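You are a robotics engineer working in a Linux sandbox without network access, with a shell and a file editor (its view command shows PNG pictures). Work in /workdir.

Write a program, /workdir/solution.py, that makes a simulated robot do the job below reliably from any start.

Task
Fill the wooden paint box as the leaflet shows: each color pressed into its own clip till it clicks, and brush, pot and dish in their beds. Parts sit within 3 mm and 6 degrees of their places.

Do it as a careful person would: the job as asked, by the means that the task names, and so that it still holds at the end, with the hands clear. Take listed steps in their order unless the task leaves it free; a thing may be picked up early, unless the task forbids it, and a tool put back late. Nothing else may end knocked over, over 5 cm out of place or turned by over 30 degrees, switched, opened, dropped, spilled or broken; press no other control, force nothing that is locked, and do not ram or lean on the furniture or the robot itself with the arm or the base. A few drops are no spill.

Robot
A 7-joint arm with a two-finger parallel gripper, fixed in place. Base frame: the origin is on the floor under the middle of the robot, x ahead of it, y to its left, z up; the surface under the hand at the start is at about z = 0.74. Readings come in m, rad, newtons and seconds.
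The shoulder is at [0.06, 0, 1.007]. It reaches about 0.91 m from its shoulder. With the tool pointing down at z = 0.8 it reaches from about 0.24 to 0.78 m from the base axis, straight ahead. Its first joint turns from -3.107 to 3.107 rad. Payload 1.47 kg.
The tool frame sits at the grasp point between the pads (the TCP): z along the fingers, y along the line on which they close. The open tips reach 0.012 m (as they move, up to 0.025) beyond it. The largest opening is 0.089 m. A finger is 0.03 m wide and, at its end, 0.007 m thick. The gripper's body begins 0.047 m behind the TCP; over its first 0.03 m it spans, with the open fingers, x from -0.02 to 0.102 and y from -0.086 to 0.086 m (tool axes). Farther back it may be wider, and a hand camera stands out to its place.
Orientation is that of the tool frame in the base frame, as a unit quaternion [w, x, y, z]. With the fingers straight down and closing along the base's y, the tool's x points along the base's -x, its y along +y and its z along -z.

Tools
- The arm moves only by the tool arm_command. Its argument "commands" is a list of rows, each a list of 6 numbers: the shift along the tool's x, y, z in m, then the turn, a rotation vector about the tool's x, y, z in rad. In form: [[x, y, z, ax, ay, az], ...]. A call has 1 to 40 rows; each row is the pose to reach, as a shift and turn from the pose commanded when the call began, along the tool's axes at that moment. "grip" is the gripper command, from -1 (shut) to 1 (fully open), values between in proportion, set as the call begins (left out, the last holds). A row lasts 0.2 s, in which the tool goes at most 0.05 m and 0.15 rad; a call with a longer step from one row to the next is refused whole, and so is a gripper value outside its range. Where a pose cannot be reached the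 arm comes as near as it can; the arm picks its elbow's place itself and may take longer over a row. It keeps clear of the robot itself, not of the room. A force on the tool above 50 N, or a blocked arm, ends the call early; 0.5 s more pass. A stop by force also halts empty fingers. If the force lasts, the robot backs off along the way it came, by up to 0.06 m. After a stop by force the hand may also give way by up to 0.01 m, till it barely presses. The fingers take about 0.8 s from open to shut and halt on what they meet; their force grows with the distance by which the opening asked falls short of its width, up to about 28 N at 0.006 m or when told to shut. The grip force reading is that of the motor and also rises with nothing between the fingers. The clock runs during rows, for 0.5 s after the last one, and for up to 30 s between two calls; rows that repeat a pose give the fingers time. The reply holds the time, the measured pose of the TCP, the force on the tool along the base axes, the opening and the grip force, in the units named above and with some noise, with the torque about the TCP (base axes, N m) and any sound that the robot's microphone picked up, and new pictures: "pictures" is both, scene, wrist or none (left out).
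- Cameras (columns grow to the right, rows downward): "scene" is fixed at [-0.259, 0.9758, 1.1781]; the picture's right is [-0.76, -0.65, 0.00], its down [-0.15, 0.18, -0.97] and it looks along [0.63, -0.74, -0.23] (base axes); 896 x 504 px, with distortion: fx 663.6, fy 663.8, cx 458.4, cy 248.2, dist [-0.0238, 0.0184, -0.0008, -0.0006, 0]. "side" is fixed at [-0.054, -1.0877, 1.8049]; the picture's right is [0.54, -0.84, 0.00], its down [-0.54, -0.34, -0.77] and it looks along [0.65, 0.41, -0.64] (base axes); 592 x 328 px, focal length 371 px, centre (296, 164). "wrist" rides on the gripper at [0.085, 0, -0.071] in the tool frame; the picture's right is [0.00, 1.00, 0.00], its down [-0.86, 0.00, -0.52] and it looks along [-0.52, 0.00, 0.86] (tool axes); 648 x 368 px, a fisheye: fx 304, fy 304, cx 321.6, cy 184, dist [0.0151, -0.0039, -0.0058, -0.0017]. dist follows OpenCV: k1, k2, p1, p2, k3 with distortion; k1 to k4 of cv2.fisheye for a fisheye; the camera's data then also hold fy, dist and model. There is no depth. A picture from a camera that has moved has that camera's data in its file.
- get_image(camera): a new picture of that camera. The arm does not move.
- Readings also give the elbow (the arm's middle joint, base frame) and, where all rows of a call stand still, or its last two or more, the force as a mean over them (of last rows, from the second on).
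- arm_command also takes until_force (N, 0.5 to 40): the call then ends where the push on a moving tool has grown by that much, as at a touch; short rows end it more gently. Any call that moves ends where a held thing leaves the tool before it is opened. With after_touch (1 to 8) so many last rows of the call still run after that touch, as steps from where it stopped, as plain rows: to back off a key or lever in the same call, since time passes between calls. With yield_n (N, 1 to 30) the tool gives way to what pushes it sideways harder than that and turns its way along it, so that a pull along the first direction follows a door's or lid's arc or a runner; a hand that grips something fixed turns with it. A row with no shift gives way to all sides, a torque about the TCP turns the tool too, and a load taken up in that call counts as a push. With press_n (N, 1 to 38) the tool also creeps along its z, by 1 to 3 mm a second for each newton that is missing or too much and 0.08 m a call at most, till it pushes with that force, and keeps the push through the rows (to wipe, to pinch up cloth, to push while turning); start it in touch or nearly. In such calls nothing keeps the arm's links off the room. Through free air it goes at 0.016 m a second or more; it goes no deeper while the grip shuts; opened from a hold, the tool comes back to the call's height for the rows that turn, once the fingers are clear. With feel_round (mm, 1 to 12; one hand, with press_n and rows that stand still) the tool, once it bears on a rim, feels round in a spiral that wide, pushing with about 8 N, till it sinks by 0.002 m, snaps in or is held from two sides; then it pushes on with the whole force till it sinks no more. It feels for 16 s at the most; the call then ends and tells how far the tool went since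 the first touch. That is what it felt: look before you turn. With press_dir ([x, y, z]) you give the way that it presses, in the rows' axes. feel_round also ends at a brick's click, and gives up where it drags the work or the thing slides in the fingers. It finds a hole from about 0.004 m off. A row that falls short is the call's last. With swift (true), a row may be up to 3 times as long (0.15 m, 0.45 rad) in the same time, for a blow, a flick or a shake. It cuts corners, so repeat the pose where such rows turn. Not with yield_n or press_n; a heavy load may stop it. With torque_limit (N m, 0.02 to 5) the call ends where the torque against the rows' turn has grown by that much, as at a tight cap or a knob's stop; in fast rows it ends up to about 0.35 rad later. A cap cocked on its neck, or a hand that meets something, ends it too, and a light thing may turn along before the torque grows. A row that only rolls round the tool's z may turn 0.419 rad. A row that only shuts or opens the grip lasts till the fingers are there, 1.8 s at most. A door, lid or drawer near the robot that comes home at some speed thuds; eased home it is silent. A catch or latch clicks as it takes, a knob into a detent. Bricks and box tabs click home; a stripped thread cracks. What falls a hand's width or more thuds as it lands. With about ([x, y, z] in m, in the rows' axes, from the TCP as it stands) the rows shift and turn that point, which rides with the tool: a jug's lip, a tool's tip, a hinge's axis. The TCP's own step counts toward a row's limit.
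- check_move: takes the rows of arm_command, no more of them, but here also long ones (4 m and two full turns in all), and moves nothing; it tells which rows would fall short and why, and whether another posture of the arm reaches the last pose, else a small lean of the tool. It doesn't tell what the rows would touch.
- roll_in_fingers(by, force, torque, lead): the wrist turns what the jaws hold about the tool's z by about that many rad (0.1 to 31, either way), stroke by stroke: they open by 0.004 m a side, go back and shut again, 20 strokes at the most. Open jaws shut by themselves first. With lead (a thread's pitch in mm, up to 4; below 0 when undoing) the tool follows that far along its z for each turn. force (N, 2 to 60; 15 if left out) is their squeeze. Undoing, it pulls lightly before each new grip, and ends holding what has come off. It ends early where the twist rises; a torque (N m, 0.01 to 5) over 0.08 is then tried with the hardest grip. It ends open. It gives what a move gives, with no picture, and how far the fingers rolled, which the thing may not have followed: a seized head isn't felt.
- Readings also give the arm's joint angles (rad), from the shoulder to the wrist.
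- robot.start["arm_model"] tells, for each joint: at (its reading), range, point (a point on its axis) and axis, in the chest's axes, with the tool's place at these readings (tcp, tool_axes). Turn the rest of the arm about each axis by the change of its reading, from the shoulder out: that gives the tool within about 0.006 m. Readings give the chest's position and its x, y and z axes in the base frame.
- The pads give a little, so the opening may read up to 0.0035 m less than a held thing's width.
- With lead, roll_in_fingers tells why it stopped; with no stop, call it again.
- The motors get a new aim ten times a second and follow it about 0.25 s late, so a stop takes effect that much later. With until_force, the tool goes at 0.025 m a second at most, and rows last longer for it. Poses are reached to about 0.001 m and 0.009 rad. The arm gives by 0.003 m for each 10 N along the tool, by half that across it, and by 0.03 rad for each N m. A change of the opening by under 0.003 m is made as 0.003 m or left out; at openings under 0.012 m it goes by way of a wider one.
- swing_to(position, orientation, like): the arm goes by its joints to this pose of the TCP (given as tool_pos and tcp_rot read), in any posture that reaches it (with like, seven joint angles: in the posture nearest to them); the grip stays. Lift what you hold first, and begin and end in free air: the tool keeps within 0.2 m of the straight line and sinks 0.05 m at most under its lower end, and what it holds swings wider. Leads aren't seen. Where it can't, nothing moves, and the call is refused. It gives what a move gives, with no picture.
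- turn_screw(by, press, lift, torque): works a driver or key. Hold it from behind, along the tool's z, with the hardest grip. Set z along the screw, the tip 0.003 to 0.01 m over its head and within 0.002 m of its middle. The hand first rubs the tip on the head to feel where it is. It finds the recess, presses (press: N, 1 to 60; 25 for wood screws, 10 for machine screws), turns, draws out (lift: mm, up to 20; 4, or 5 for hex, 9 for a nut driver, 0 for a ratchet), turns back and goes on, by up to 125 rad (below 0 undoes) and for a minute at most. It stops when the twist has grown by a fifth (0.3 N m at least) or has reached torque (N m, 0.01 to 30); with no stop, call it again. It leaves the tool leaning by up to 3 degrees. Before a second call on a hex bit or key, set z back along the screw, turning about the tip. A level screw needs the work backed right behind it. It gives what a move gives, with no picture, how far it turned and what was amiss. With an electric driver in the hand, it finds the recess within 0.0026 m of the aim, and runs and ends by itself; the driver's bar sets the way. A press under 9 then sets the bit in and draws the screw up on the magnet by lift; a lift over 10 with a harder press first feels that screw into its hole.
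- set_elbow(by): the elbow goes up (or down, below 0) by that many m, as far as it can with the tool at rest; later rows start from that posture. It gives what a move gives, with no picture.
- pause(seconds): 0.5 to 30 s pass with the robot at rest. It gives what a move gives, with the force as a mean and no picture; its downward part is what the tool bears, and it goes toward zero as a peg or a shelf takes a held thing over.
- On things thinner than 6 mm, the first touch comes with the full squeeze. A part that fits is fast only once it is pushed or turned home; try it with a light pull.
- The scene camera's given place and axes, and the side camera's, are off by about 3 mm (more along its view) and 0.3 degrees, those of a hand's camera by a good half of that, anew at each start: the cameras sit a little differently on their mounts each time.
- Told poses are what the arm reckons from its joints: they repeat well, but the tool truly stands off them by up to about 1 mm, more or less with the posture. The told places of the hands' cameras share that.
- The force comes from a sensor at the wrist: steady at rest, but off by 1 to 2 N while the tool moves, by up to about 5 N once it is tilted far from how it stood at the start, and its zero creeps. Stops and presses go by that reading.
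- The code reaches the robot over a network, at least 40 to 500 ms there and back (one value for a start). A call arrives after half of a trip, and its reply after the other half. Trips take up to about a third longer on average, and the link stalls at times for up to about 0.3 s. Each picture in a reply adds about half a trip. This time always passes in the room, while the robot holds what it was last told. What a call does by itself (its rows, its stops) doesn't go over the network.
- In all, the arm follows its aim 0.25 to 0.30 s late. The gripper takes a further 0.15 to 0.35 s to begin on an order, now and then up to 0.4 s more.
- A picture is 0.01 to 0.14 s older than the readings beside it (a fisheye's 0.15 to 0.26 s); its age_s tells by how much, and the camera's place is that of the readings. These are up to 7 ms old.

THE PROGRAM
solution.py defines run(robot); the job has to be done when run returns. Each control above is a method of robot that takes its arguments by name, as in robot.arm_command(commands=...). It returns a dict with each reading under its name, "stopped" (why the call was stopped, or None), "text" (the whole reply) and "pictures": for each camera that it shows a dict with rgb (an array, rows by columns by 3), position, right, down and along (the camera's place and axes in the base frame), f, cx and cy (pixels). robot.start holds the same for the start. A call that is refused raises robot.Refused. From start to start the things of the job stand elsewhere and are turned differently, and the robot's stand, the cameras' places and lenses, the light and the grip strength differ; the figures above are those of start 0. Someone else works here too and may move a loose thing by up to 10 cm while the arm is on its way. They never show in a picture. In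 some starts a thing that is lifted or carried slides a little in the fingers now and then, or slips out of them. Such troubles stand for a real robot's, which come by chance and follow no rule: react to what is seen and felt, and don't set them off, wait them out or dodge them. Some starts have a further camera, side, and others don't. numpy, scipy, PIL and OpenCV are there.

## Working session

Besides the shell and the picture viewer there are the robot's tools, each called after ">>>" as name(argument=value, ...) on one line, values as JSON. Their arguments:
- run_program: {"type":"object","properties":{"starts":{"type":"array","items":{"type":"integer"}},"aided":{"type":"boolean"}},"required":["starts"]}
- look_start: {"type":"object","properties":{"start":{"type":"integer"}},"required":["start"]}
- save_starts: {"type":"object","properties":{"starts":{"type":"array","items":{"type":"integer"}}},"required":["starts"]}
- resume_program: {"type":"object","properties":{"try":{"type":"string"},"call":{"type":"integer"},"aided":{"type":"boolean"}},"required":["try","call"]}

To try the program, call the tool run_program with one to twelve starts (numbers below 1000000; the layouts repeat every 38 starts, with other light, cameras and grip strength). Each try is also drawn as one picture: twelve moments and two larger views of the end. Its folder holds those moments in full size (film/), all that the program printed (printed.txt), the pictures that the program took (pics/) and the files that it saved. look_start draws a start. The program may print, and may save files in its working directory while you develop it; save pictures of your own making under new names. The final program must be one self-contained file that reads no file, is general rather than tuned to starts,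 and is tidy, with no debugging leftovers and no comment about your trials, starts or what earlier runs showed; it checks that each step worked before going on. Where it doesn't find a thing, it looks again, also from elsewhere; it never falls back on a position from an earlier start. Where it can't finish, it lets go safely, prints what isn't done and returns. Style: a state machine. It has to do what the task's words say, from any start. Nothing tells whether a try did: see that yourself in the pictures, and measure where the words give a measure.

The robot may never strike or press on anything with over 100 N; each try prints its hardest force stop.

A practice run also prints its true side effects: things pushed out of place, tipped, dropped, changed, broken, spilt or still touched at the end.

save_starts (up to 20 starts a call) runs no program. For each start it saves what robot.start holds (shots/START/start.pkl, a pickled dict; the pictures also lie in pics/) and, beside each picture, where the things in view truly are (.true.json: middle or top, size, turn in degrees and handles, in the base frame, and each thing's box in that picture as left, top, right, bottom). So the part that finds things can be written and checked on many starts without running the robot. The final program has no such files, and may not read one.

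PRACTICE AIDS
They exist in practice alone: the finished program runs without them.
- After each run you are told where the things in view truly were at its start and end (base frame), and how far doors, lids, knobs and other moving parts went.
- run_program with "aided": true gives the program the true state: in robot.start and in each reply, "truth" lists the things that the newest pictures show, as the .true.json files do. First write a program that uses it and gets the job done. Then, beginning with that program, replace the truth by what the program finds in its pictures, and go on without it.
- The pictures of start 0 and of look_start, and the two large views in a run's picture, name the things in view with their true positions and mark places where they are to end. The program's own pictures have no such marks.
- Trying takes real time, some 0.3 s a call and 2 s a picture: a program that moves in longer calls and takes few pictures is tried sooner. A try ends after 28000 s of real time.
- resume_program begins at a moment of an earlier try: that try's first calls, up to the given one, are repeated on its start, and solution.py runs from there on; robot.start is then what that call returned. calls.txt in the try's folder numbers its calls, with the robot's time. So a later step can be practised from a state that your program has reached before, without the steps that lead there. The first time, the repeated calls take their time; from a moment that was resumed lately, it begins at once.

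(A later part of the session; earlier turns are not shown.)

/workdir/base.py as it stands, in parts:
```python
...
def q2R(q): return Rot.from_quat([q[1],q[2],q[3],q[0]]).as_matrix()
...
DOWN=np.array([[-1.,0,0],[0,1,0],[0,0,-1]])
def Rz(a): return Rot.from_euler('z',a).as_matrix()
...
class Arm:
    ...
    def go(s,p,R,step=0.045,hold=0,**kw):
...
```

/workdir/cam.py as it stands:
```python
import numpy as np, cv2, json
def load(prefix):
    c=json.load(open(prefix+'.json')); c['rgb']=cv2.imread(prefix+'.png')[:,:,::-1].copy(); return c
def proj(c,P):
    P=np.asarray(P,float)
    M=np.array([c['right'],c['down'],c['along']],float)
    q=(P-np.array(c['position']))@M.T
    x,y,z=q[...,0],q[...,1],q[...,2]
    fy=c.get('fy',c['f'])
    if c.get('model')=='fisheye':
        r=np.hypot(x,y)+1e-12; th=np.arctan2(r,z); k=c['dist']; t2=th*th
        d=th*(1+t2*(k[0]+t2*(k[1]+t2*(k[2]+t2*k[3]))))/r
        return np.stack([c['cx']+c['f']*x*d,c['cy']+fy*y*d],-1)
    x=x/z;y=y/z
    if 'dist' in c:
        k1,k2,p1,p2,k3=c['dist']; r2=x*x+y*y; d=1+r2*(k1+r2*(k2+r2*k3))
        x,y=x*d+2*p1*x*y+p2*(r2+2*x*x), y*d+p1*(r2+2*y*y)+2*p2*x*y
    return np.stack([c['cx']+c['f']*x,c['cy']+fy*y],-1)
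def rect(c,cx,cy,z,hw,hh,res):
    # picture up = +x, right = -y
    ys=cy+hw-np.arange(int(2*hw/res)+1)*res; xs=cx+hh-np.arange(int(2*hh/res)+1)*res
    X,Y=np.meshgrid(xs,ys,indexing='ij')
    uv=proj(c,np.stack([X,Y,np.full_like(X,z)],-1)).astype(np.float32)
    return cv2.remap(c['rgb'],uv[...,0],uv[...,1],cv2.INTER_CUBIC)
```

View /workdir/v/a.png

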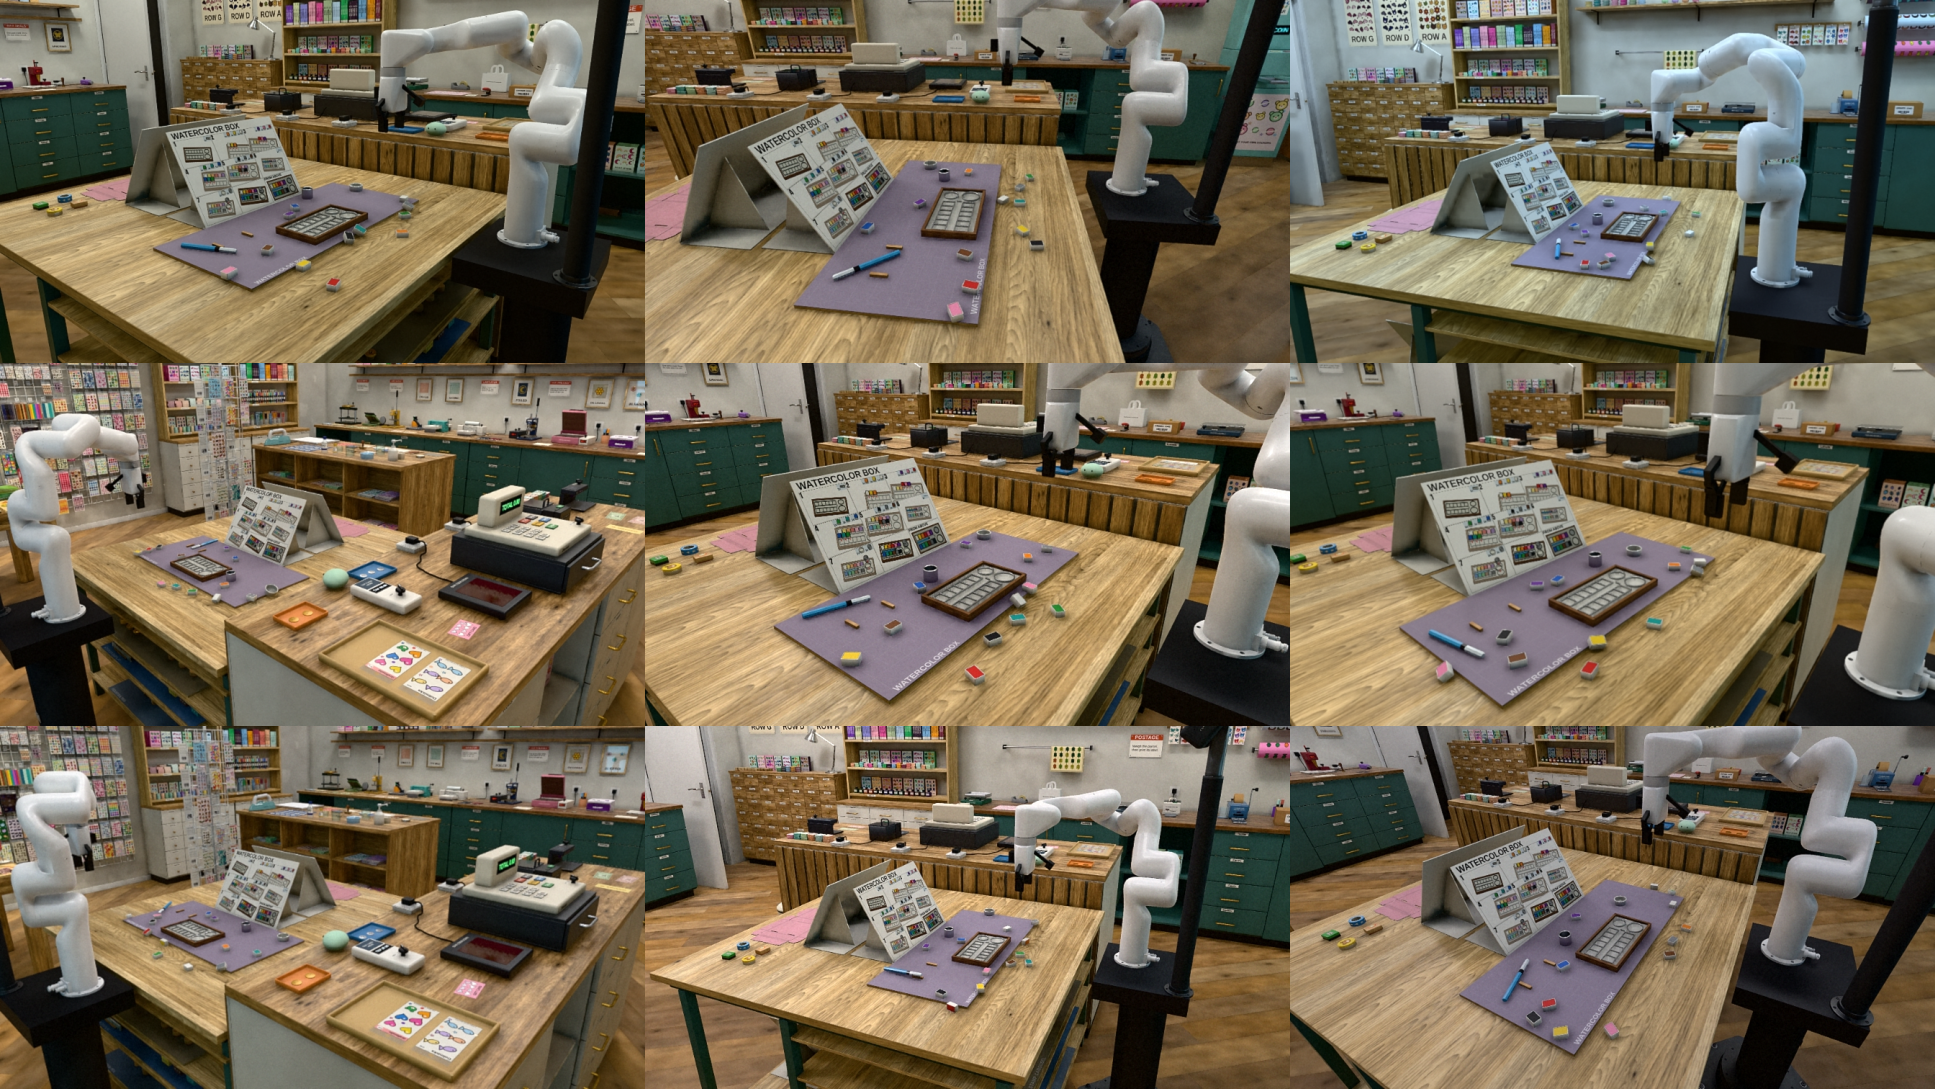

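```bash
cd /workdir; cat >> base.py <<'E'
def pose_of(o):
    return np.array(o['tool_pos']), q2R(o['tcp_rot'])
def yawR(deg): return Rz(np.radians(deg))@DOWN
def short(o):
    return ' | '.join(l for l in o['text'].split('\n') if not l.startswith(('chest','elbow','tcp_rot')))
E
cat base.py > solution.py; cat >> solution.py <<'E'
def run(robot):
    a=Arm(robot)
    T={t['name']:t for t in robot.start['truth']}
    b=np.array(T['wooden paint box']['centre'])
    L=[]
    def look(p,R,**k):
        o=a.go(p,R,hold=2,pictures='wrist',**k); L.append(o); print('   ',o['joint angles'])
        return o
    a.go([b[0],b[1],0.95],yawR(-90))
    for yaw,dx,dy,z in [(-90,0,-0.01,0.87),(-90,0.03,0.04,0.80),(-90,-0.03,-0.06,0.80),(-135,0,0,0.83),(-180,0,0,0.83),(-180,-0.02,0.06,0.80),(-180,-0.02,-0.06,0.80),(-225,0,0,0.83),(-270,0,0,0.87),(-270,0.03,0.06,0.80),(-270,-0.03,-0.04,0.80),(-320,0,0,0.83)]:
        look([b[0]+dx,b[1]+dy,z],yawR(yaw))
    a.go([b[0],b[1],0.85],yawR(-200))
    for g in (0.3,0,-0.3,-0.6,-1):
        look([b[0],b[1],0.85],yawR(-90),grip=g)
    p=np.array([b[0],b[1],0.85])
    for k in range(8):
        a.go(p+[0.0003*k,0,0],yawR(-90))
    for k in range(8):
        a.go(p+[0.0021-0.0003*k,0.0003*k,0],yawR(-90))
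    for k in range(6):
        a.go(p+[0,0.0021-0.0003*k,0],yawR(-90))
    # touch heights
    for dx,dy in [(-0.025,-0.083),(0.0,0.03),(0.03,0.03),(-0.066,0),(-0.09,0.0),(-0.15,0.1)]:
        R=yawR(-90)
        a.go([b[0]+dx,b[1]+dy,0.81],R)
        o=a.go([b[0]+dx,b[1]+dy,0.75],R,step=0.002,until_force=3)
        print(short(o))
        o=robot.pause(seconds=0.5); print(short(o))
        a.go([b[0]+dx,b[1]+dy,0.81],R)
    pickle.dump(L,open('looks.pkl','wb'))
E
```

```text
(no output)
```

>>> run_program(starts=[0], aided=true)

```text
start 0: the program ran to its end; ended at 117 s after 65 calls; force stops 0; side effects: none; picture: runs/005_start0/film.png
truly, at the start (base frame, m): water pot middle [0.71, -0.105, 0.766], turned 35.0 degrees; mixing dish middle [0.633, -0.196, 0.759], turned -48.0 degrees; water brush middle [0.672, 0.315, 0.755], turned -166.0 degrees; white paint pan middle [0.545, -0.29, 0.757], turned 100.0 degrees; yellow paint pan middle [0.44, 0.402, 0.757], turned -57.0 degrees; orange paint pan middle [0.373, 0.061, 0.748], turned -62.0 degrees; red paint pan middle [0.322, 0.236, 0.748], turned 49.0 degrees; pink paint pan middle [0.44, 0.316, 0.757], turned -21.0 degrees; purple paint pan middle [0.655, 0.133, 0.757], turned 179.0 degrees; blue paint pan middle [0.646, 0.049, 0.757], turned 173.0 degrees; teal paint pan middle [0.451, -0.243, 0.757], turned 161.0 degrees; green paint pan middle [0.431, -0.106, 0.757], turned -35.0 degrees; brown paint pan middle [0.566, 0.403, 0.757], turned -43.0 degrees; grey paint pan middle [0.35, -0.124, 0.748], turned 166.0 degrees; black paint pan middle [0.501, 0.396, 0.757], turned 140.0 degrees; wooden paint box middle [0.535, 0.05, 0.759], turned -90.0 degrees
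truly, at the end (base frame, m): water pot middle [0.71, -0.105, 0.766], turned 35.0 degrees; mixing dish middle [0.633, -0.196, 0.759], turned -49.0 degrees; water brush middle [0.672, 0.315, 0.755], turned -166.0 degrees; white paint pan middle [0.545, -0.29, 0.757], turned 100.0 degrees; yellow paint pan middle [0.44, 0.402, 0.757], turned -57.0 degrees; orange paint pan middle [0.373, 0.061, 0.748], turned -62.0 degrees; red paint pan middle [0.322, 0.236, 0.748], turned 49.0 degrees; pink paint pan middle [0.44, 0.316, 0.757], turned -21.0 degrees; purple paint pan middle [0.655, 0.133, 0.757], turned 179.0 degrees; blue paint pan middle [0.646, 0.049, 0.757], turned 173.0 degrees; teal paint pan middle [0.451, -0.243, 0.757], turned 161.0 degrees; green paint pan middle [0.431, -0.106, 0.757], turned -35.0 degrees; brown paint pan middle [0.566, 0.403, 0.757], turned -43.0 degrees; grey paint pan middle [0.35, -0.124, 0.748], turned 166.0 degrees; black paint pan middle [0.501, 0.396, 0.757], turned 140.0 degrees; wooden paint box middle [0.535, 0.05, 0.759], turned -90.0 degrees
, 2.389, -0.941, 0.85, -0.789]
go [0.469 0.05  0.81 ] err mm [-0.5  1.  -0.6] deg [-0.    0.16 -0.16] F [0.0, 0.0, -0.1] gap 0.0 22.5 t 98.5 None
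go [0.445 0.05  0.81 ] err mm [-0.4  0.5 -0.6] deg [-0.24  0.08 -0.16] F [0.1, -0.1, 0.1] gap 0.0 22.8 t 99.5 None
go [0.445 0.05  0.75 ] err mm [-0.1  0.4 23.7] deg [-0.08  0.24 -0.16] F [-0.1, -0.3, 0.6] gap 0.0 22.5 t 104.5 stopped in row 21: the force on the tool changed by as much as was asked; the commanded pose now lies on the row's line, as far along as the tool got
time_s: 104.5 | tool_pos: [0.4449, 0.0504, 0.7737] | contact_force: [-0.1, -0.3, 0.6] | moment: [0.04, 0.01, 0.0] | finger_gap: 0.0 | grasp_force: 22.5 | joint angles: [1.871, -0.648, -1.801, 2.47, -0.981, 0.785, -0.738] | joints allow a turn about the tool's z of: [4.363, -2.443] | stopped in row 21: the force on the tool changed by as much as was asked; the commanded pose now lies on the row's line, as far along as the tool got
time_s: 105.8 | tool_pos: [0.4449, 0.0504, 0.7737] | contact_force: [0.0, 0.0, 0.3] | mean force: [0.06, -0.08, 0.35] | moment: [0.0, 0.01, 0.0] | finger_gap: 0.0 | grasp_force: 23.0 | joint angles: [1.871, -0.648, -1.801, 2.47, -0.981, 0.785, -0.738]
go [0.445 0.05  0.81 ] err mm [-0.5  0.2  0.3] deg [-0.08 -0.24 -0.08] F [0.2, 0.1, 0.2] gap 0.0 21.9 t 106.8 None
go [0.385 0.15  0.81 ] err mm [-0.7 -0.2  0. ] deg [-0.08 -0.08 -0.  ] F [-0.1, -0.2, 0.2] gap 0.0 22.8 t 108.3 None
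go [0.385 0.15  0.75 ] err mm [-0.2 -0.2 14.6] deg [ 0.   -0.16 -0.  ] F [0.1, 0.1, 0.4] gap 0.0 22.6 t 114.2 stopped in row 26: the force on the tool changed by as much as was asked; the commanded pose now lies on the row's line, as far along as the tool got
time_s: 114.2 | tool_pos: [0.3848, 0.1498, 0.7646] | contact_force: [0.1, 0.1, 0.4] | moment: [-0.01, -0.01, 0.01] | finger_gap: 0.0 | grasp_force: 22.6 | joint angles: [2.107, -0.52, -1.791, 2.588, -0.929, 0.649, -0.471] | joints allow a turn about the tool's z of: [4.014, -2.793] | stopped in row 26: the force on the tool changed by as much as was asked; the commanded pose now lies on the row's line, as far along as the tool got
time_s: 115.5 | tool_pos: [0.3847, 0.1496, 0.7646] | contact_force: [0.1, 0.0, 0.5] | mean force: [0.1, 0.07, 0.49] | moment: [0.01, 0.01, 0.0] | finger_gap: 0.0 | grasp_force: 22.1 | joint angles: [2.107, -0.52, -1.791, 2.588, -0.929, 0.649, -0.471]
go [0.385 0.15  0.81 ] err mm [0.2 0.2 0.7] deg [ 0.08 -0.24 -0.  ] F [0.1, 0.0, -0.1] gap 0.0 22.4 t 116.8 None
```

```bash
cd /workdir; cut -c1-150 runs/005_start0/printed.txt | grep -v '^time_s' | head -78; python3 - <<'E'
import pickle,cv2,numpy as np
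L=pickle.load(open('runs/005_start0/looks.pkl','rb'))
ims=[o['pictures']['wrist']['rgb'][::-1,::-1,::-1] for o in L]+[np.zeros((368,648,3),np.uint8)]
cv2.imwrite('v/a.png',np.vstack([np.hstack(ims[i:i+3]) for i in (0,3,6,12,15)]))
E
```

```text
go [0.535 0.05  0.95 ] err mm [-0.5 -0.2 -0.5] deg [-0.    0.16 -0.16] F [-0.1, 0.4, 0.2] gap 0.0889 0.0 t 3.1 None
go [0.535 0.04  0.87 ] err mm [-0.8  0.1 -0.2] deg [-0.    0.16  0.16] F [0.2, 0.0, -0.1] gap 0.0889 0.1 t 4.8 None
    [2.115, -0.356, -1.972, 2.143, -0.421, 0.902, -1.182]
go [0.565 0.09  0.8  ] err mm [-0.4 -0.3 -0.5] deg [-0.    0.16  0.16] F [0.2, -0.2, 0.2] gap 0.0889 0.0 t 6.8 None
    [2.463, -0.604, -2.22, 2.025, -0.653, 0.84, -0.953]
go [ 0.505 -0.01   0.8  ] err mm [ 0.3 -0.2 -0.2] deg [-0.    0.16  0.16] F [0.2, 0.0, 0.2] gap 0.0889 0.1 t 8.8 None
    [2.07, -0.412, -2.094, 2.302, -0.564, 0.709, -1.189]
go [0.535 0.05  0.83 ] err mm [0.3 0.  0. ] deg [-0.04  0.11  0.03] F [0.2, 0.1, 0.0] gap 0.0889 0.0 t 11.4 None
    [2.342, -0.374, -2.206, 2.173, -0.428, 0.789, -0.375]
go [0.535 0.05  0.83 ] err mm [-0.4  0.1  0.6] deg [0.   0.   0.23] F [0.1, 0.2, 0.0] gap 0.0889 0.1 t 14.0 None
    [2.456, -0.319, -2.328, 2.182, -0.335, 0.764, 0.344]
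go [0.515 0.11  0.8  ] err mm [-0.2 -0.1 -0.6] deg [-0.    0.11  0.23] F [0.3, 0.0, 0.1] gap 0.0889 0.2 t 15.8 None
    [2.615, -0.367, -2.374, 2.231, -0.403, 0.684, 0.524]
go [ 0.515 -0.01   0.8  ] err mm [-0.5 -0.6 -0.2] deg [0.   0.   0.23] F [0.1, 0.0, 0.0] gap 0.0889 0.0 t 17.8 None
    [2.367, -0.312, -2.393, 2.285, -0.349, 0.654, 0.227]
go [0.535 0.05  0.83 ] err mm [-0.2 -0.3  0. ] deg [ 0.11 -0.04  0.08] F [0.2, -0.1, 0.1] gap 0.0889 0.1 t 20.4 None
    [2.581, -0.284, -2.463, 2.187, -0.26, 0.747, 1.075]
go [0.535 0.05  0.87 ] err mm [-0.3 -0.5  0.5] deg [-0.    0.16  0.16] F [0.1, -0.1, -0.1] gap 0.0889 0.1 t 23.1 None
    [2.588, -0.19, -2.464, 2.152, -0.159, 0.848, 1.791]
go [0.565 0.11  0.8  ] err mm [-0.5 -0.2 -0.3] deg [-0.    0.16  0.16] F [0.1, 0.0, 0.1] gap 0.0889 0.1 t 25.1 None
    [2.684, -0.508, -2.429, 2.028, -0.471, 0.775, 2.108]
go [0.505 0.01  0.8  ] err mm [ 0.1 -0.5 -0.2] deg [-0.    0.16  0.16] F [0.3, 0.0, -0.2] gap 0.0889 0.0 t 27.1 None
    [2.37, -0.29, -2.356, 2.32, -0.342, 0.644, 1.84]
go [0.535 0.05  0.83 ] err mm [ 0.2 -0.4 -0.4] deg [ 0.15 -0.07  0.13] F [0.1, 0.0, -0.1] gap 0.0889 0.0 t 29.9 None
    [2.583, -0.286, -2.464, 2.185, -0.26, 0.747, 2.733]
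go [0.535 0.05  0.85 ] err mm [-0.2  0.   0.5] deg [-0.17 -0.32 -0.04] F [0.1, -0.1, 0.0] gap 0.0889 0.0 t 33.9 None
go [0.535 0.05  0.85 ] err mm [0.1 0.3 0.1] deg [ 0.08 -0.08  0.08] F [-0.1, 0.0, -0.1] gap 0.058 0.0 t 37.9 None
    [2.009, -0.688, -1.775, 2.121, -0.81, 1.028, -0.901]
go [0.535 0.05  0.85 ] err mm [0.  0.3 0.1] deg [ 0.08 -0.08 -0.  ] F [0.0, 0.0, 0.1] gap 0.0446 0.0 t 40.1 None
    [2.009, -0.688, -1.775, 2.121, -0.808, 1.028, -0.901]
go [0.535 0.05  0.85 ] err mm [0.  0.3 0.1] deg [ 0.08 -0.08  0.08] F [0.0, 0.0, 0.1] gap 0.031 0.0 t 42.1 None
    [2.009, -0.688, -1.775, 2.121, -0.808, 1.028, -0.901]
go [0.535 0.05  0.85 ] err mm [0.  0.3 0.1] deg [ 0.08 -0.08 -0.  ] F [-0.1, 0.1, 0.0] gap 0.018 0.1 t 44.4 None
    [2.009, -0.688, -1.775, 2.121, -0.808, 1.028, -0.901]
go [0.535 0.05  0.85 ] err mm [0.1 0.3 0.1] deg [ 0.08 -0.08 -0.  ] F [-0.1, 0.1, 0.1] gap 0.0 22.2 t 46.6 None
    [2.009, -0.688, -1.775, 2.121, -0.808, 1.028, -0.901]
go [0.535 0.05  0.85 ] err mm [0.  0.3 0.1] deg [ 0.08 -0.08  0.08] F [0.0, 0.2, 0.0] gap 0.0 22.8 t 47.8 None
go [0.5353 0.05   0.85  ] err mm [-0.3  0.3  0.1] deg [ 0.08 -0.08 -0.  ] F [0.1, 0.1, 0.1] gap 0.0 22.6 t 48.8 None
go [0.5356 0.05   0.85  ] err mm [-0.5  0.3  0.1] deg [ 0.08 -0.08 -0.  ] F [0.0, -0.1, 0.1] gap 0.0 22.9 t 49.9 None
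go [0.5359 0.05   0.85  ] err mm [ 0.1 -0.7  0. ] deg [ 0.08 -0.08 -0.  ] F [0.0, 0.1, 0.1] gap 0.0 22.8 t 50.9 None
go [0.5362 0.05   0.85  ] err mm [-0.3 -0.6  0. ] deg [ 0.08 -0.08  0.08] F [0.1, 0.1, 0.2] gap 0.0 22.1 t 52.0 None
go [0.5365 0.05   0.85  ] err mm [ 0.2 -0.2  0. ] deg [ 0.08 -0.08 -0.  ] F [0.1, 0.0, 0.1] gap 0.0 22.9 t 53.0 None
go [0.5368 0.05   0.85  ] err mm [-0.2 -0.2  0. ] deg [ 0.08 -0.08  0.08] F [0.0, 0.1, 0.2] gap 0.0 22.8 t 54.1 None
go [0.5371 0.05   0.85  ] err mm [-0.5 -0.2  0. ] deg [ 0.08 -0.08 -0.  ] F [0.0, 0.0, 0.1] gap 0.0 22.6 t 55.1 None
go [0.5371 0.05   0.85  ] err mm [-0.5 -0.1  0. ] deg [ 0.08 -0.08 -0.  ] F [0.0, 0.0, 0.1] gap 0.0 22.4 t 56.1 None
go [0.5368 0.0503 0.85  ] err mm [-0.2 -0.4  0. ] deg [ 0.08 -0.08 -0.  ] F [-0.1, 0.0, 0.1] gap 0.0 22.6 t 57.2 None
go [0.5365 0.0506 0.85  ] err mm [ 0.1 -0.7  0. ] deg [ 0.08 -0.08 -0.  ] F [0.1, 0.0, 0.1] gap 0.0 22.9 t 58.2 None
go [0.5362 0.0509 0.85  ] err mm [-0.2  0.   0.1] deg [ 0.08 -0.08  0.08] F [0.1, -0.1, 0.0] gap 0.0 22.8 t 59.3 None
go [0.5359 0.0512 0.85  ] err mm [ 0.2 -0.4  0.1] deg [ 0.08 -0.08  0.08] F [0.1, 0.0, 0.2] gap 0.0 22.9 t 60.3 None
go [0.5356 0.0515 0.85  ] err mm [-0.6  0.2  0. ] deg [ 0.08 -0.08  0.08] F [0.1, 0.0, 0.2] gap 0.0 22.1 t 61.4 None
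go [0.5353 0.0518 0.85  ] err mm [-0.2 -0.2  0.1] deg [ 0.08 -0.08  0.08] F [0.1, 0.0, 0.0] gap 0.0 22.2 t 62.4 None
go [0.535  0.0521 0.85  ] err mm [ 0.1 -0.5  0.1] deg [ 0.08 -0.08  0.08] F [0.1, 0.0, 0.1] gap 0.0 22.9 t 63.5 None
go [0.535  0.0521 0.85  ] err mm [ 0.1 -0.5  0.1] deg [ 0.08 -0.08  0.08] F [0.2, 0.0, 0.0] gap 0.0 22.9 t 64.5 None
go [0.535  0.0518 0.85  ] err mm [ 0.1 -0.2  0.1] deg [ 0.08 -0.08  0.08] F [0.1, -0.1, 0.1] gap 0.0 22.8 t 65.6 None
go [0.535  0.0515 0.85  ] err mm [0.1 0.1 0.1] deg [ 0.08 -0.08  0.08] F [0.0, 0.0, 0.1] gap 0.0 22.2 t 66.6 None
go [0.535  0.0512 0.85  ] err mm [-0.5 -0.3  0. ] deg [ 0.08 -0.08 -0.  ] F [0.2, 0.1, 0.1] gap 0.0 22.6 t 67.7 None
go [0.535  0.0509 0.85  ] err mm [-0.4  0.1  0. ] deg [ 0.08 -0.08 -0.  ] F [0.1, 0.1, 0.1] gap 0.0 22.6 t 68.7 None
go [0.535  0.0506 0.85  ] err mm [ 0.2 -0.6 -0.1] deg [ 0.08 -0.08 -0.  ] F [0.2, 0.2, 0.2] gap 0.0 22.7 t 69.8 None
go [ 0.51  -0.033  0.81 ] err mm [-0.7  0.3  0.3] deg [ 0.24 -0.08  0.16] F [0.1, 0.0, -0.1] gap 0.0 23.1 t 71.2 None
go [ 0.51  -0.033  0.75 ] err mm [ 0.2 -0.2 35.7] deg [ 0.16  0.   -0.  ] F [0.1, 0.0, 0.3] gap 0.0 22.9 t 75.1 stopped in row 15: the force on the to
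go [ 0.51  -0.033  0.81 ] err mm [-0.6  1.1 -0.4] deg [-0.24  0.08 -0.  ] F [0.1, 0.5, 0.0] gap 0.0 23.0 t 77.4 None
go [0.535 0.08  0.81 ] err mm [ 0.4 -0.5 -1. ] deg [-0.32  0.32 -0.16] F [0.2, -0.9, 0.2] gap 0.0 22.5 t 78.9 None
go [0.535 0.08  0.75 ] err mm [-0.6 -0.2 35.4] deg [-0.24  0.24 -0.  ] F [-0.1, -0.4, 0.9] gap 0.0 22.6 t 82.6 stopped in row 15: the force on the too
go [0.535 0.08  0.81 ] err mm [-0.2  0.3 -0.2] deg [ 0.24 -0.08 -0.16] F [-0.2, 0.0, 0.0] gap 0.0 22.7 t 85.0 None
go [0.565 0.08  0.81 ] err mm [ 0.5  0.6 -0.1] deg [ 0.16  0.   -0.  ] F [0.4, 0.1, -0.1] gap 0.0 22.4 t 86.0 None
go [0.565 0.08  0.75 ] err mm [ 0.3  0.9 40.5] deg [ 0.24 -0.08 -0.16] F [-0.3, -0.4, 1.0] gap 0.0 22.4 t 89.4 stopped in row 13: the force on the too
go [0.565 0.08  0.81 ] err mm [-0.6 -0.9 -0.7] deg [-0.16 -0.32  0.32] F [0.3, -0.2, -0.3] gap 0.0 22.2 t 91.7 None
go [0.469 0.05  0.81 ] err mm [-0.7 -0.6 -0.5] deg [-0.16 -0.49  0.49] F [0.0, 0.0, 0.1] gap 0.0 22.8 t 93.2 None
go [0.469 0.05  0.75 ] err mm [ 0.2 -1.4 43.8] deg [-0.16 -0.32  0.32] F [0.1, -0.2, 0.4] gap 0.0 21.8 t 96.1 stopped in row 11: the force on the tool
go [0.469 0.05  0.81 ] err mm [-0.5  1.  -0.6] deg [-0.    0.16 -0.16] F [0.0, 0.0, -0.1] gap 0.0 22.5 t 98.5 None
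go [0.445 0.05  0.81 ] err mm [-0.4  0.5 -0.6] deg [-0.24  0.08 -0.16] F [0.1, -0.1, 0.1] gap 0.0 22.8 t 99.5 None
go [0.445 0.05  0.75 ] err mm [-0.1  0.4 23.7] deg [-0.08  0.24 -0.16] F [-0.1, -0.3, 0.6] gap 0.0 22.5 t 104.5 stopped in row 21: the force on the to
go [0.445 0.05  0.81 ] err mm [-0.5  0.2  0.3] deg [-0.08 -0.24 -0.08] F [0.2, 0.1, 0.2] gap 0.0 21.9 t 106.8 None
go [0.385 0.15  0.81 ] err mm [-0.7 -0.2  0. ] deg [-0.08 -0.08 -0.  ] F [-0.1, -0.2, 0.2] gap 0.0 22.8 t 108.3 None
go [0.385 0.15  0.75 ] err mm [-0.2 -0.2 14.6] deg [ 0.   -0.16 -0.  ] F [0.1, 0.1, 0.4] gap 0.0 22.6 t 114.2 stopped in row 26: the force on the tool
go [0.385 0.15  0.81 ] err mm [0.2 0.2 0.7] deg [ 0.08 -0.24 -0.  ] F [0.1, 0.0, -0.1] gap 0.0 22.4 t 116.8 None
```

View /workdir/v/a.png

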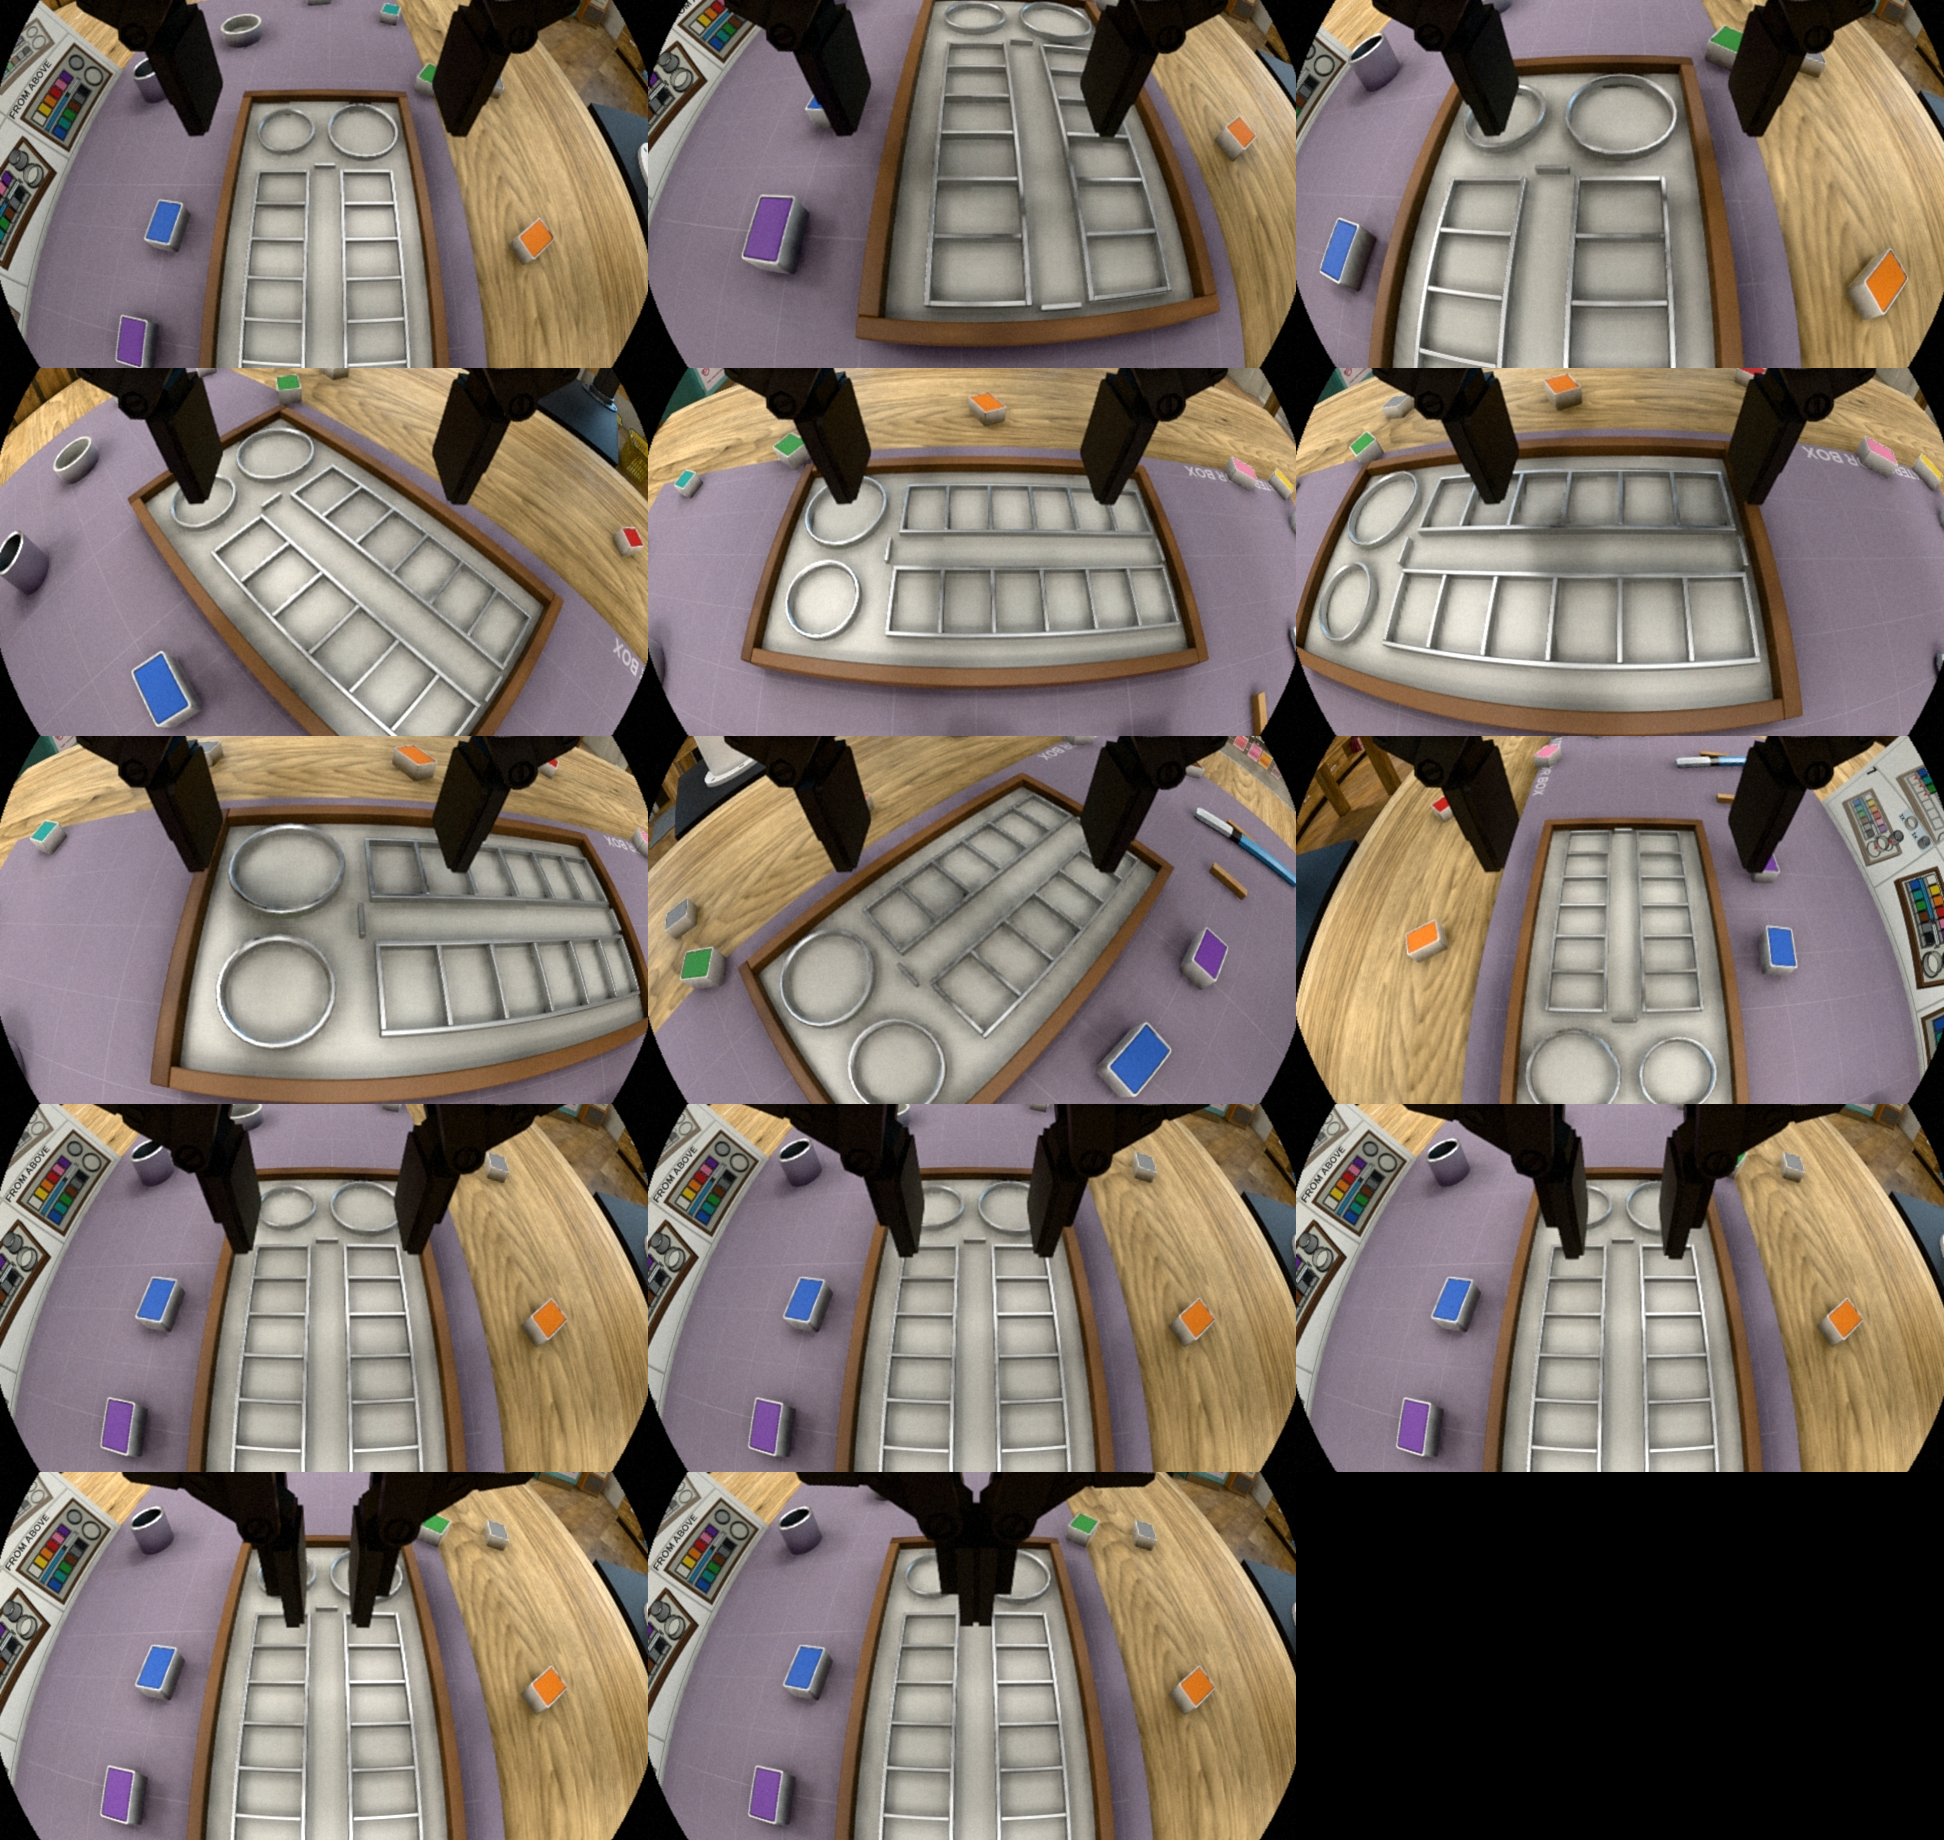

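```bash
cd /workdir; cat > ba.py <<'E'
import pickle,cv2,numpy as np,sys
from cam import *
from scipy.spatial.transform import Rotation as Rot
from scipy.optimize import least_squares
from scipy.ndimage import map_coordinates
L=pickle.load(open('runs/005_start0/looks.pkl','rb'))[:12]+pickle.load(open('runs/004_start0/looks.pkl','rb'))[4:]
C=[o['pictures']['wrist'] for o in L]
def corr(c,d):
    M=np.array([c['right'],c['down'],c['along']],float); U,_,V=np.linalg.svd(M); M=U@V
    M2=Rot.from_rotvec(d[3:6]).as_matrix()@M
    e=dict(c); e['right'],e['down'],e['along']=M2; e['position']=np.array(c['position'])+d[:3]@M
    e['cx']=c['cx']+d[6]*100; e['cy']=c['cy']+d[7]*100
    return e
def edges(g,cam):
    hu,hv,t,H,F=g
    E=[]
    for ax,sg in((0,1),(0,-1),(1,1),(1,-1)):
        h=(hu,hv); o=1-ax
        def line(d,z,half):
            s=np.arange(-half+0.006,half-0.005,0.004); P=np.zeros((len(s),3)); P[:,ax]=sg*d; P[:,o]=s; P[:,2]=z
            T=np.zeros(3);T[o]=1; N=np.zeros(3);N[ax]=sg
            return P,T,N
        E.append((ax,sg,line(h[ax],H,(.123,.07)[o]),line(h[ax],0,(.123,.07)[o]),line(h[ax]-t,H,(.115,.062)[o]),line(h[ax]-t,F,(.115,.062)[o])))
    return E
def world(x,P): return P@Rot.from_rotvec([x[4],x[5],x[3]]).as_matrix().T+x[:3]
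x=np.r_[0.535,0.05,0.749,-np.pi/2,0,0,np.zeros(8),0.123,0.07,0.008,0.02,0.012]
for it,rng in enumerate((8,5,3,3)):
    obs=[]
    for ci,c in enumerate(C):
        e=corr(c,x[6:14]); im=cv2.GaussianBlur(c['rgb'].astype(np.float32),(0,0),0.7)
        cb=(e['position']-x[:3])@Rot.from_rotvec([x[4],x[5],x[3]]).as_matrix()
        for ei,(ax,sg,*ls) in enumerate(edges(x[14:],None)):
            d=sg*cb[ax]; h=x[14+ax]
            for k in ([0] if d<h-0.005 else [])+([2] if d>h-0.006 else [3]):
                P,T,N=ls[k]
                a=proj(e,world(x,P)); b=proj(e,world(x,P+T*1e-4)); t=b-a; t/=np.linalg.norm(t,axis=1)[:,None]; n=t[:,::-1]*[1,-1]
                s=np.arange(-rng,rng+.01,.25)
                uv=a[:,None,None]+n[:,None,None]*s[None,:,None,None]+t[:,None,None]*np.arange(-2,3)[None,None,:,None]
                pr=np.stack([map_coordinates(im[...,j],[uv[...,1],uv[...,0]],order=1) for j in range(3)],-1).mean(2)
                g=np.linalg.norm(pr[:,4:]-pr[:,:-4],axis=-1); j=g.argmax(1)
                for i in range(len(P)):
                    if 0<j[i]<g.shape[1]-1 and g[i,j[i]]>8 and 12<a[i,0]<636 and 8<a[i,1]<360 and not(a[i,1]>225 and 100<abs(a[i,0]-322)) and np.hypot(a[i,0]-322,a[i,1]-184)<300:
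                        y0,y1,y2=g[i,j[i]-1:j[i]+2]; off=s[j[i]+2]+.25*.5*(y0-y2)/(y0-2*y1+y2)
                        obs.append((ci,ei,k,i,*(a[i]+n[i]*off),*n[i]))
    obs=np.array(obs); I=obs[:,:4].astype(int)
    def res(y):
        E=edges(y[14:],None); r=np.zeros(len(obs))
        P=np.array([E[e][2+k][0][i] for _,e,k,i in I]); W=world(y,P)
        for ci,c in enumerate(C):
            m=I[:,0]==ci; r[m]=((proj(corr(c,y[6:14]),W[m])-obs[m,4:6])*obs[m,6:]).sum(1)
        return np.r_[r,(y[17]-0.02)*1e5,y[12:14]*1e4]
    o=least_squares(res,x,loss='soft_l1',f_scale=0.3,x_scale=1e-3); x=o.x
    print(len(obs),np.median(abs(o.fun)),np.round(x[:3],4),np.round(np.degrees(x[3:6]),2),'cam',np.round(x[6:9]*1e3,2),np.round(np.degrees(x[9:12]),2),np.round(x[14:]*1e3,2))
print([round(float(np.median(abs(o.fun[:len(obs)][I[:,0]==ci]))),2) for ci in range(len(C))])
for z,name in((0.017,'a'),):
    u=np.arange(-.125,.12501,.0002); v=np.arange(.072,-.07201,-.0002); U,V=np.meshgrid(u,v)
    S=[]
    for c in C:
        uv=proj(corr(c,x[6:14]),world(x,np.stack([U,V,U*0+z],-1))).astype(np.float32)
        im=cv2.remap(c['rgb'].astype(np.float32),uv[...,0],uv[...,1],cv2.INTER_CUBIC); im[im.sum(-1)<120]=np.nan; S.append(im)
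    M=np.nan_to_num(np.nanmedian(S,0)); cv2.imwrite('v/a.png',np.clip((M[...,::-1]-80)*1.8,0,255)); g=M.mean(-1)
    np.save('v/g.npy',g)
E
python3 ba.py 2>&1 | grep -v Warn
```

```text
  M=np.nan_to_num(np.nanmedian(S,0)); cv2.imwrite('v/a.png',np.clip((M[...,::-1]-80)*1.8,0,255)); g=M.mean(-1)
[ WARN:0@10.546] global loadsave.cpp:1063 imwrite_ Unsupported depth image for selected encoder is fallbacked to CV_8U.
3485 0.2969049232590121 [0.5364 0.0484 0.7245] [-8.996e+01  8.000e-02 -2.000e-02] cam [  1.13 -12.4   21.02] [0.12 0.14 0.05] [122.83  69.74   7.99  20.    12.94]
3579 0.2553314713955331 [0.5365 0.0484 0.7277] [-89.97   0.2   -0.15] cam [  1.04 -10.79  18.44] [0.08 0.11 0.03] [122.75  69.71   7.89  20.    12.61]
3588 0.24169916265460797 [0.5365 0.0484 0.7251] [-89.97   0.2   -0.15] cam [  1.06 -12.17  20.69] [0.08 0.11 0.03] [122.78  69.72   7.89  20.    12.63]
3589 0.24230035405110037 [0.5365 0.0484 0.7252] [-89.97   0.2   -0.15] cam [  1.06 -12.1   20.58] [0.08 0.11 0.03] [122.78  69.72   7.89  20.    12.63]
[0.2, 0.54, 0.28, 0.19, 0.32, 0.18, 0.37, 0.19, 0.24, 0.2, 0.3, 0.19, 0.19, 0.26, 0.16, 0.24, 0.41, 0.34]
```

View /workdir/v/a.png

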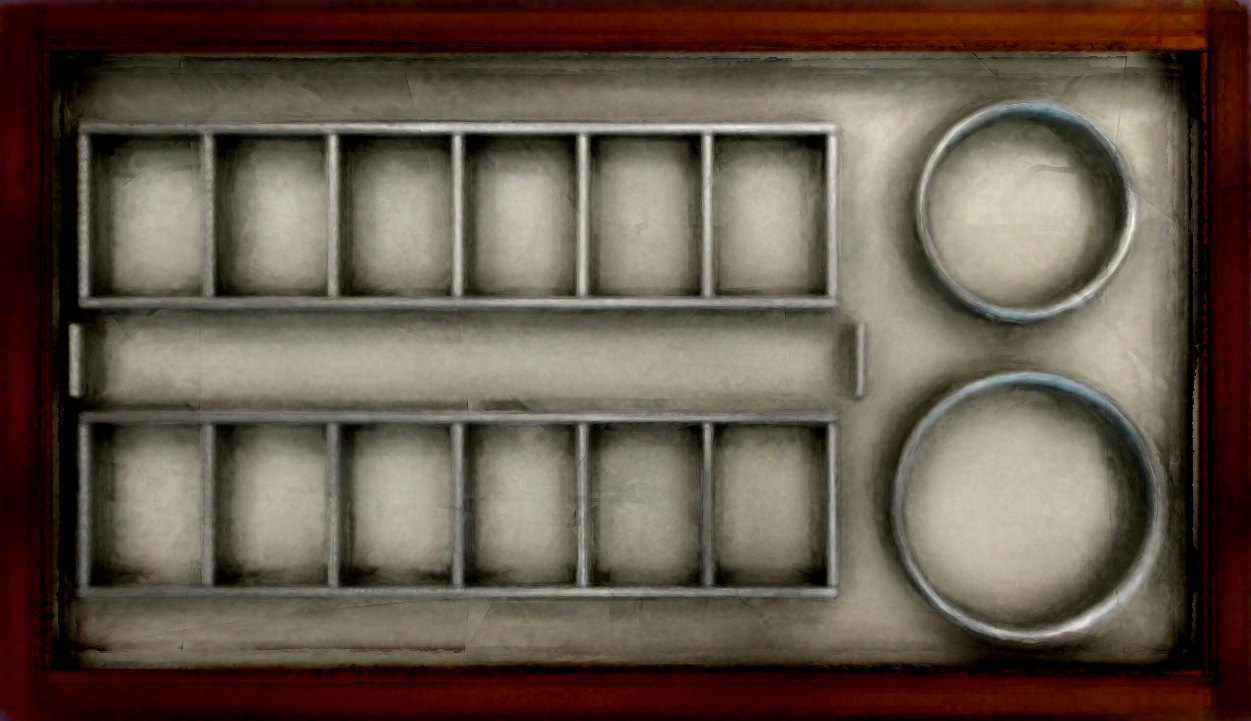

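```bash
cd /workdir; cat >> ba.py <<'E'
def samp(P):
    S=[]
    for c in C:
        uv=proj(corr(c,x[6:14]),world(x,P)); v=map_coordinates(c['rgb'].mean(-1),[uv[...,1],uv[...,0]],order=1); v[v<45]=np.nan; S.append(v)
    return np.nanmedian(S,0)
from scipy.optimize import minimize
th=np.linspace(0,2*np.pi,120,endpoint=False)
def ring(p):
    f=lambda r:np.nanmean(samp(np.stack([p[0]+r*np.cos(th),p[1]+r*np.sin(th),th*0+p[3]],-1)/1e3))
    return -(2*f(p[2])-f(p[2]-1.6)-f(p[2]+1.6))
for p in([80,30,21,17.],[80,-30,26,17.]):
    o=minimize(ring,p,method='Nelder-Mead',options=dict(initial_simplex=np.vstack([p,p+np.eye(4)*.7]),xatol=.02,fatol=.02)); print(o.x.round(2),o.fun)
def line(p,ax,lo,hi):
    s=np.linspace(lo,hi,40)
    def f(d):
        P=np.zeros((40,3));P[:,ax]=d;P[:,1-ax]=s;P[:,2]=p[1]; return np.nanmean(samp(P/1e3))
    return -(2*f(p[0])-f(p[0]-1.6)-f(p[0]+1.6))
for d,ax,lo,hi in[(-108.5+25*k,0,15,43) for k in range(7)]+[(v,1,-100,40) for v in(46.5,11.5,-11.5,-46.5)]+[(-110,0,-6,6),(47,0,-6,6)]:
    p=np.array([d,17.]); o=minimize(line,p,args=(ax,lo,hi),method='Nelder-Mead',options=dict(initial_simplex=np.vstack([p,p+np.eye(2)*.5]),xatol=.02,fatol=.02)); print(o.x.round(2),end='')
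E
python3 ba.py 2>/dev/null | tail -3
cat base.py > solution.py; cat >> solution.py <<'E'
def g(w): return w/0.089*2-1
def run(robot):
    a=Arm(robot)
    T={t['name']:t for t in robot.start['truth']}
    b=np.array([0.5365,0.0484,0.749])
    L=[]
    off=np.array([0.0015,-0.0016,0])
    a.go([b[0],b[1],0.95],yawR(-90),grip=g(0.055))
    tests=[('white',0,0,0),('yellow',1,0.001,0),('orange',2,0,0.001),('red',3,0.002,0),('pink',4,0,0.002)]
    for name,k,dx,dy in tests:
        t=T[name+' paint pan']; c=np.array(t['centre'])+off
        yaw=(t['yaw']+230)%180-230
        R=yawR(yaw)
        a.go([c[0],c[1],0.86],R,grip=g(0.055))
        o=a.go([c[0],c[1],c[2]+0.045],R,hold=2,pictures='wrist'); L.append(o)
        z=c[2]+0.008-0.009+0.025
        a.go([c[0],c[1],z],R,step=0.01)
        o=a.go([c[0],c[1],z],R,grip=-1,pictures='wrist'); L.append(o)
        o=a.go([c[0],c[1],0.86],R)
        s=b+[0.029+dx,0.096-0.025*k+dy,0.012]
        R=yawR(-90)
        a.go([s[0],s[1],0.83],R)
        zs=s[2]+0.007+0.025
        o=a.go([s[0],s[1],zs+0.008],R,step=0.01,hold=2,pictures='wrist'); L.append(o); print([t for t in o['truth'] if t['name'].startswith(name)])
        print('=====',name,'seat z',zs)
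        for i in range(7,-10,-1):
            o=a.go([s[0],s[1],zs+0.001*i],R,hold=1)
            if 'click' in o['text'] or 'sound' in o['text']: print(short(o)); break
            if o['contact_force'][2]>25: break
        o=a.go(a.p,R,hold=1,pictures='wrist'); L.append(o); print([t for t in o['truth'] if t['name'].startswith(name)])
        o=a.go(a.p,R,grip=g(0.039))
        o=a.go([s[0],s[1],zs+0.02],R,hold=1,pictures='wrist'); L.append(o); print([t for t in o['truth'] if t['name'].startswith(name)])
        a.go([s[0],s[1],0.86],R)
    pickle.dump(L,open('looks.pkl','wb'))
E
```

```text
[79.84 30.22 21.05 17.73] -85.70000771506653
[ 79.9  -28.78  25.91  18.08] -78.11731367048766
[-108.05   17.19][-83.05  17.08][-58.4   16.83][-33.54  16.57][-8.58 16.76][16.5  16.54][41.5  16.35][46.36 17.23][11.7  17.12][-11.42  16.84][-46.29  16.56][-110.07   16.99][47.14 16.41]
```

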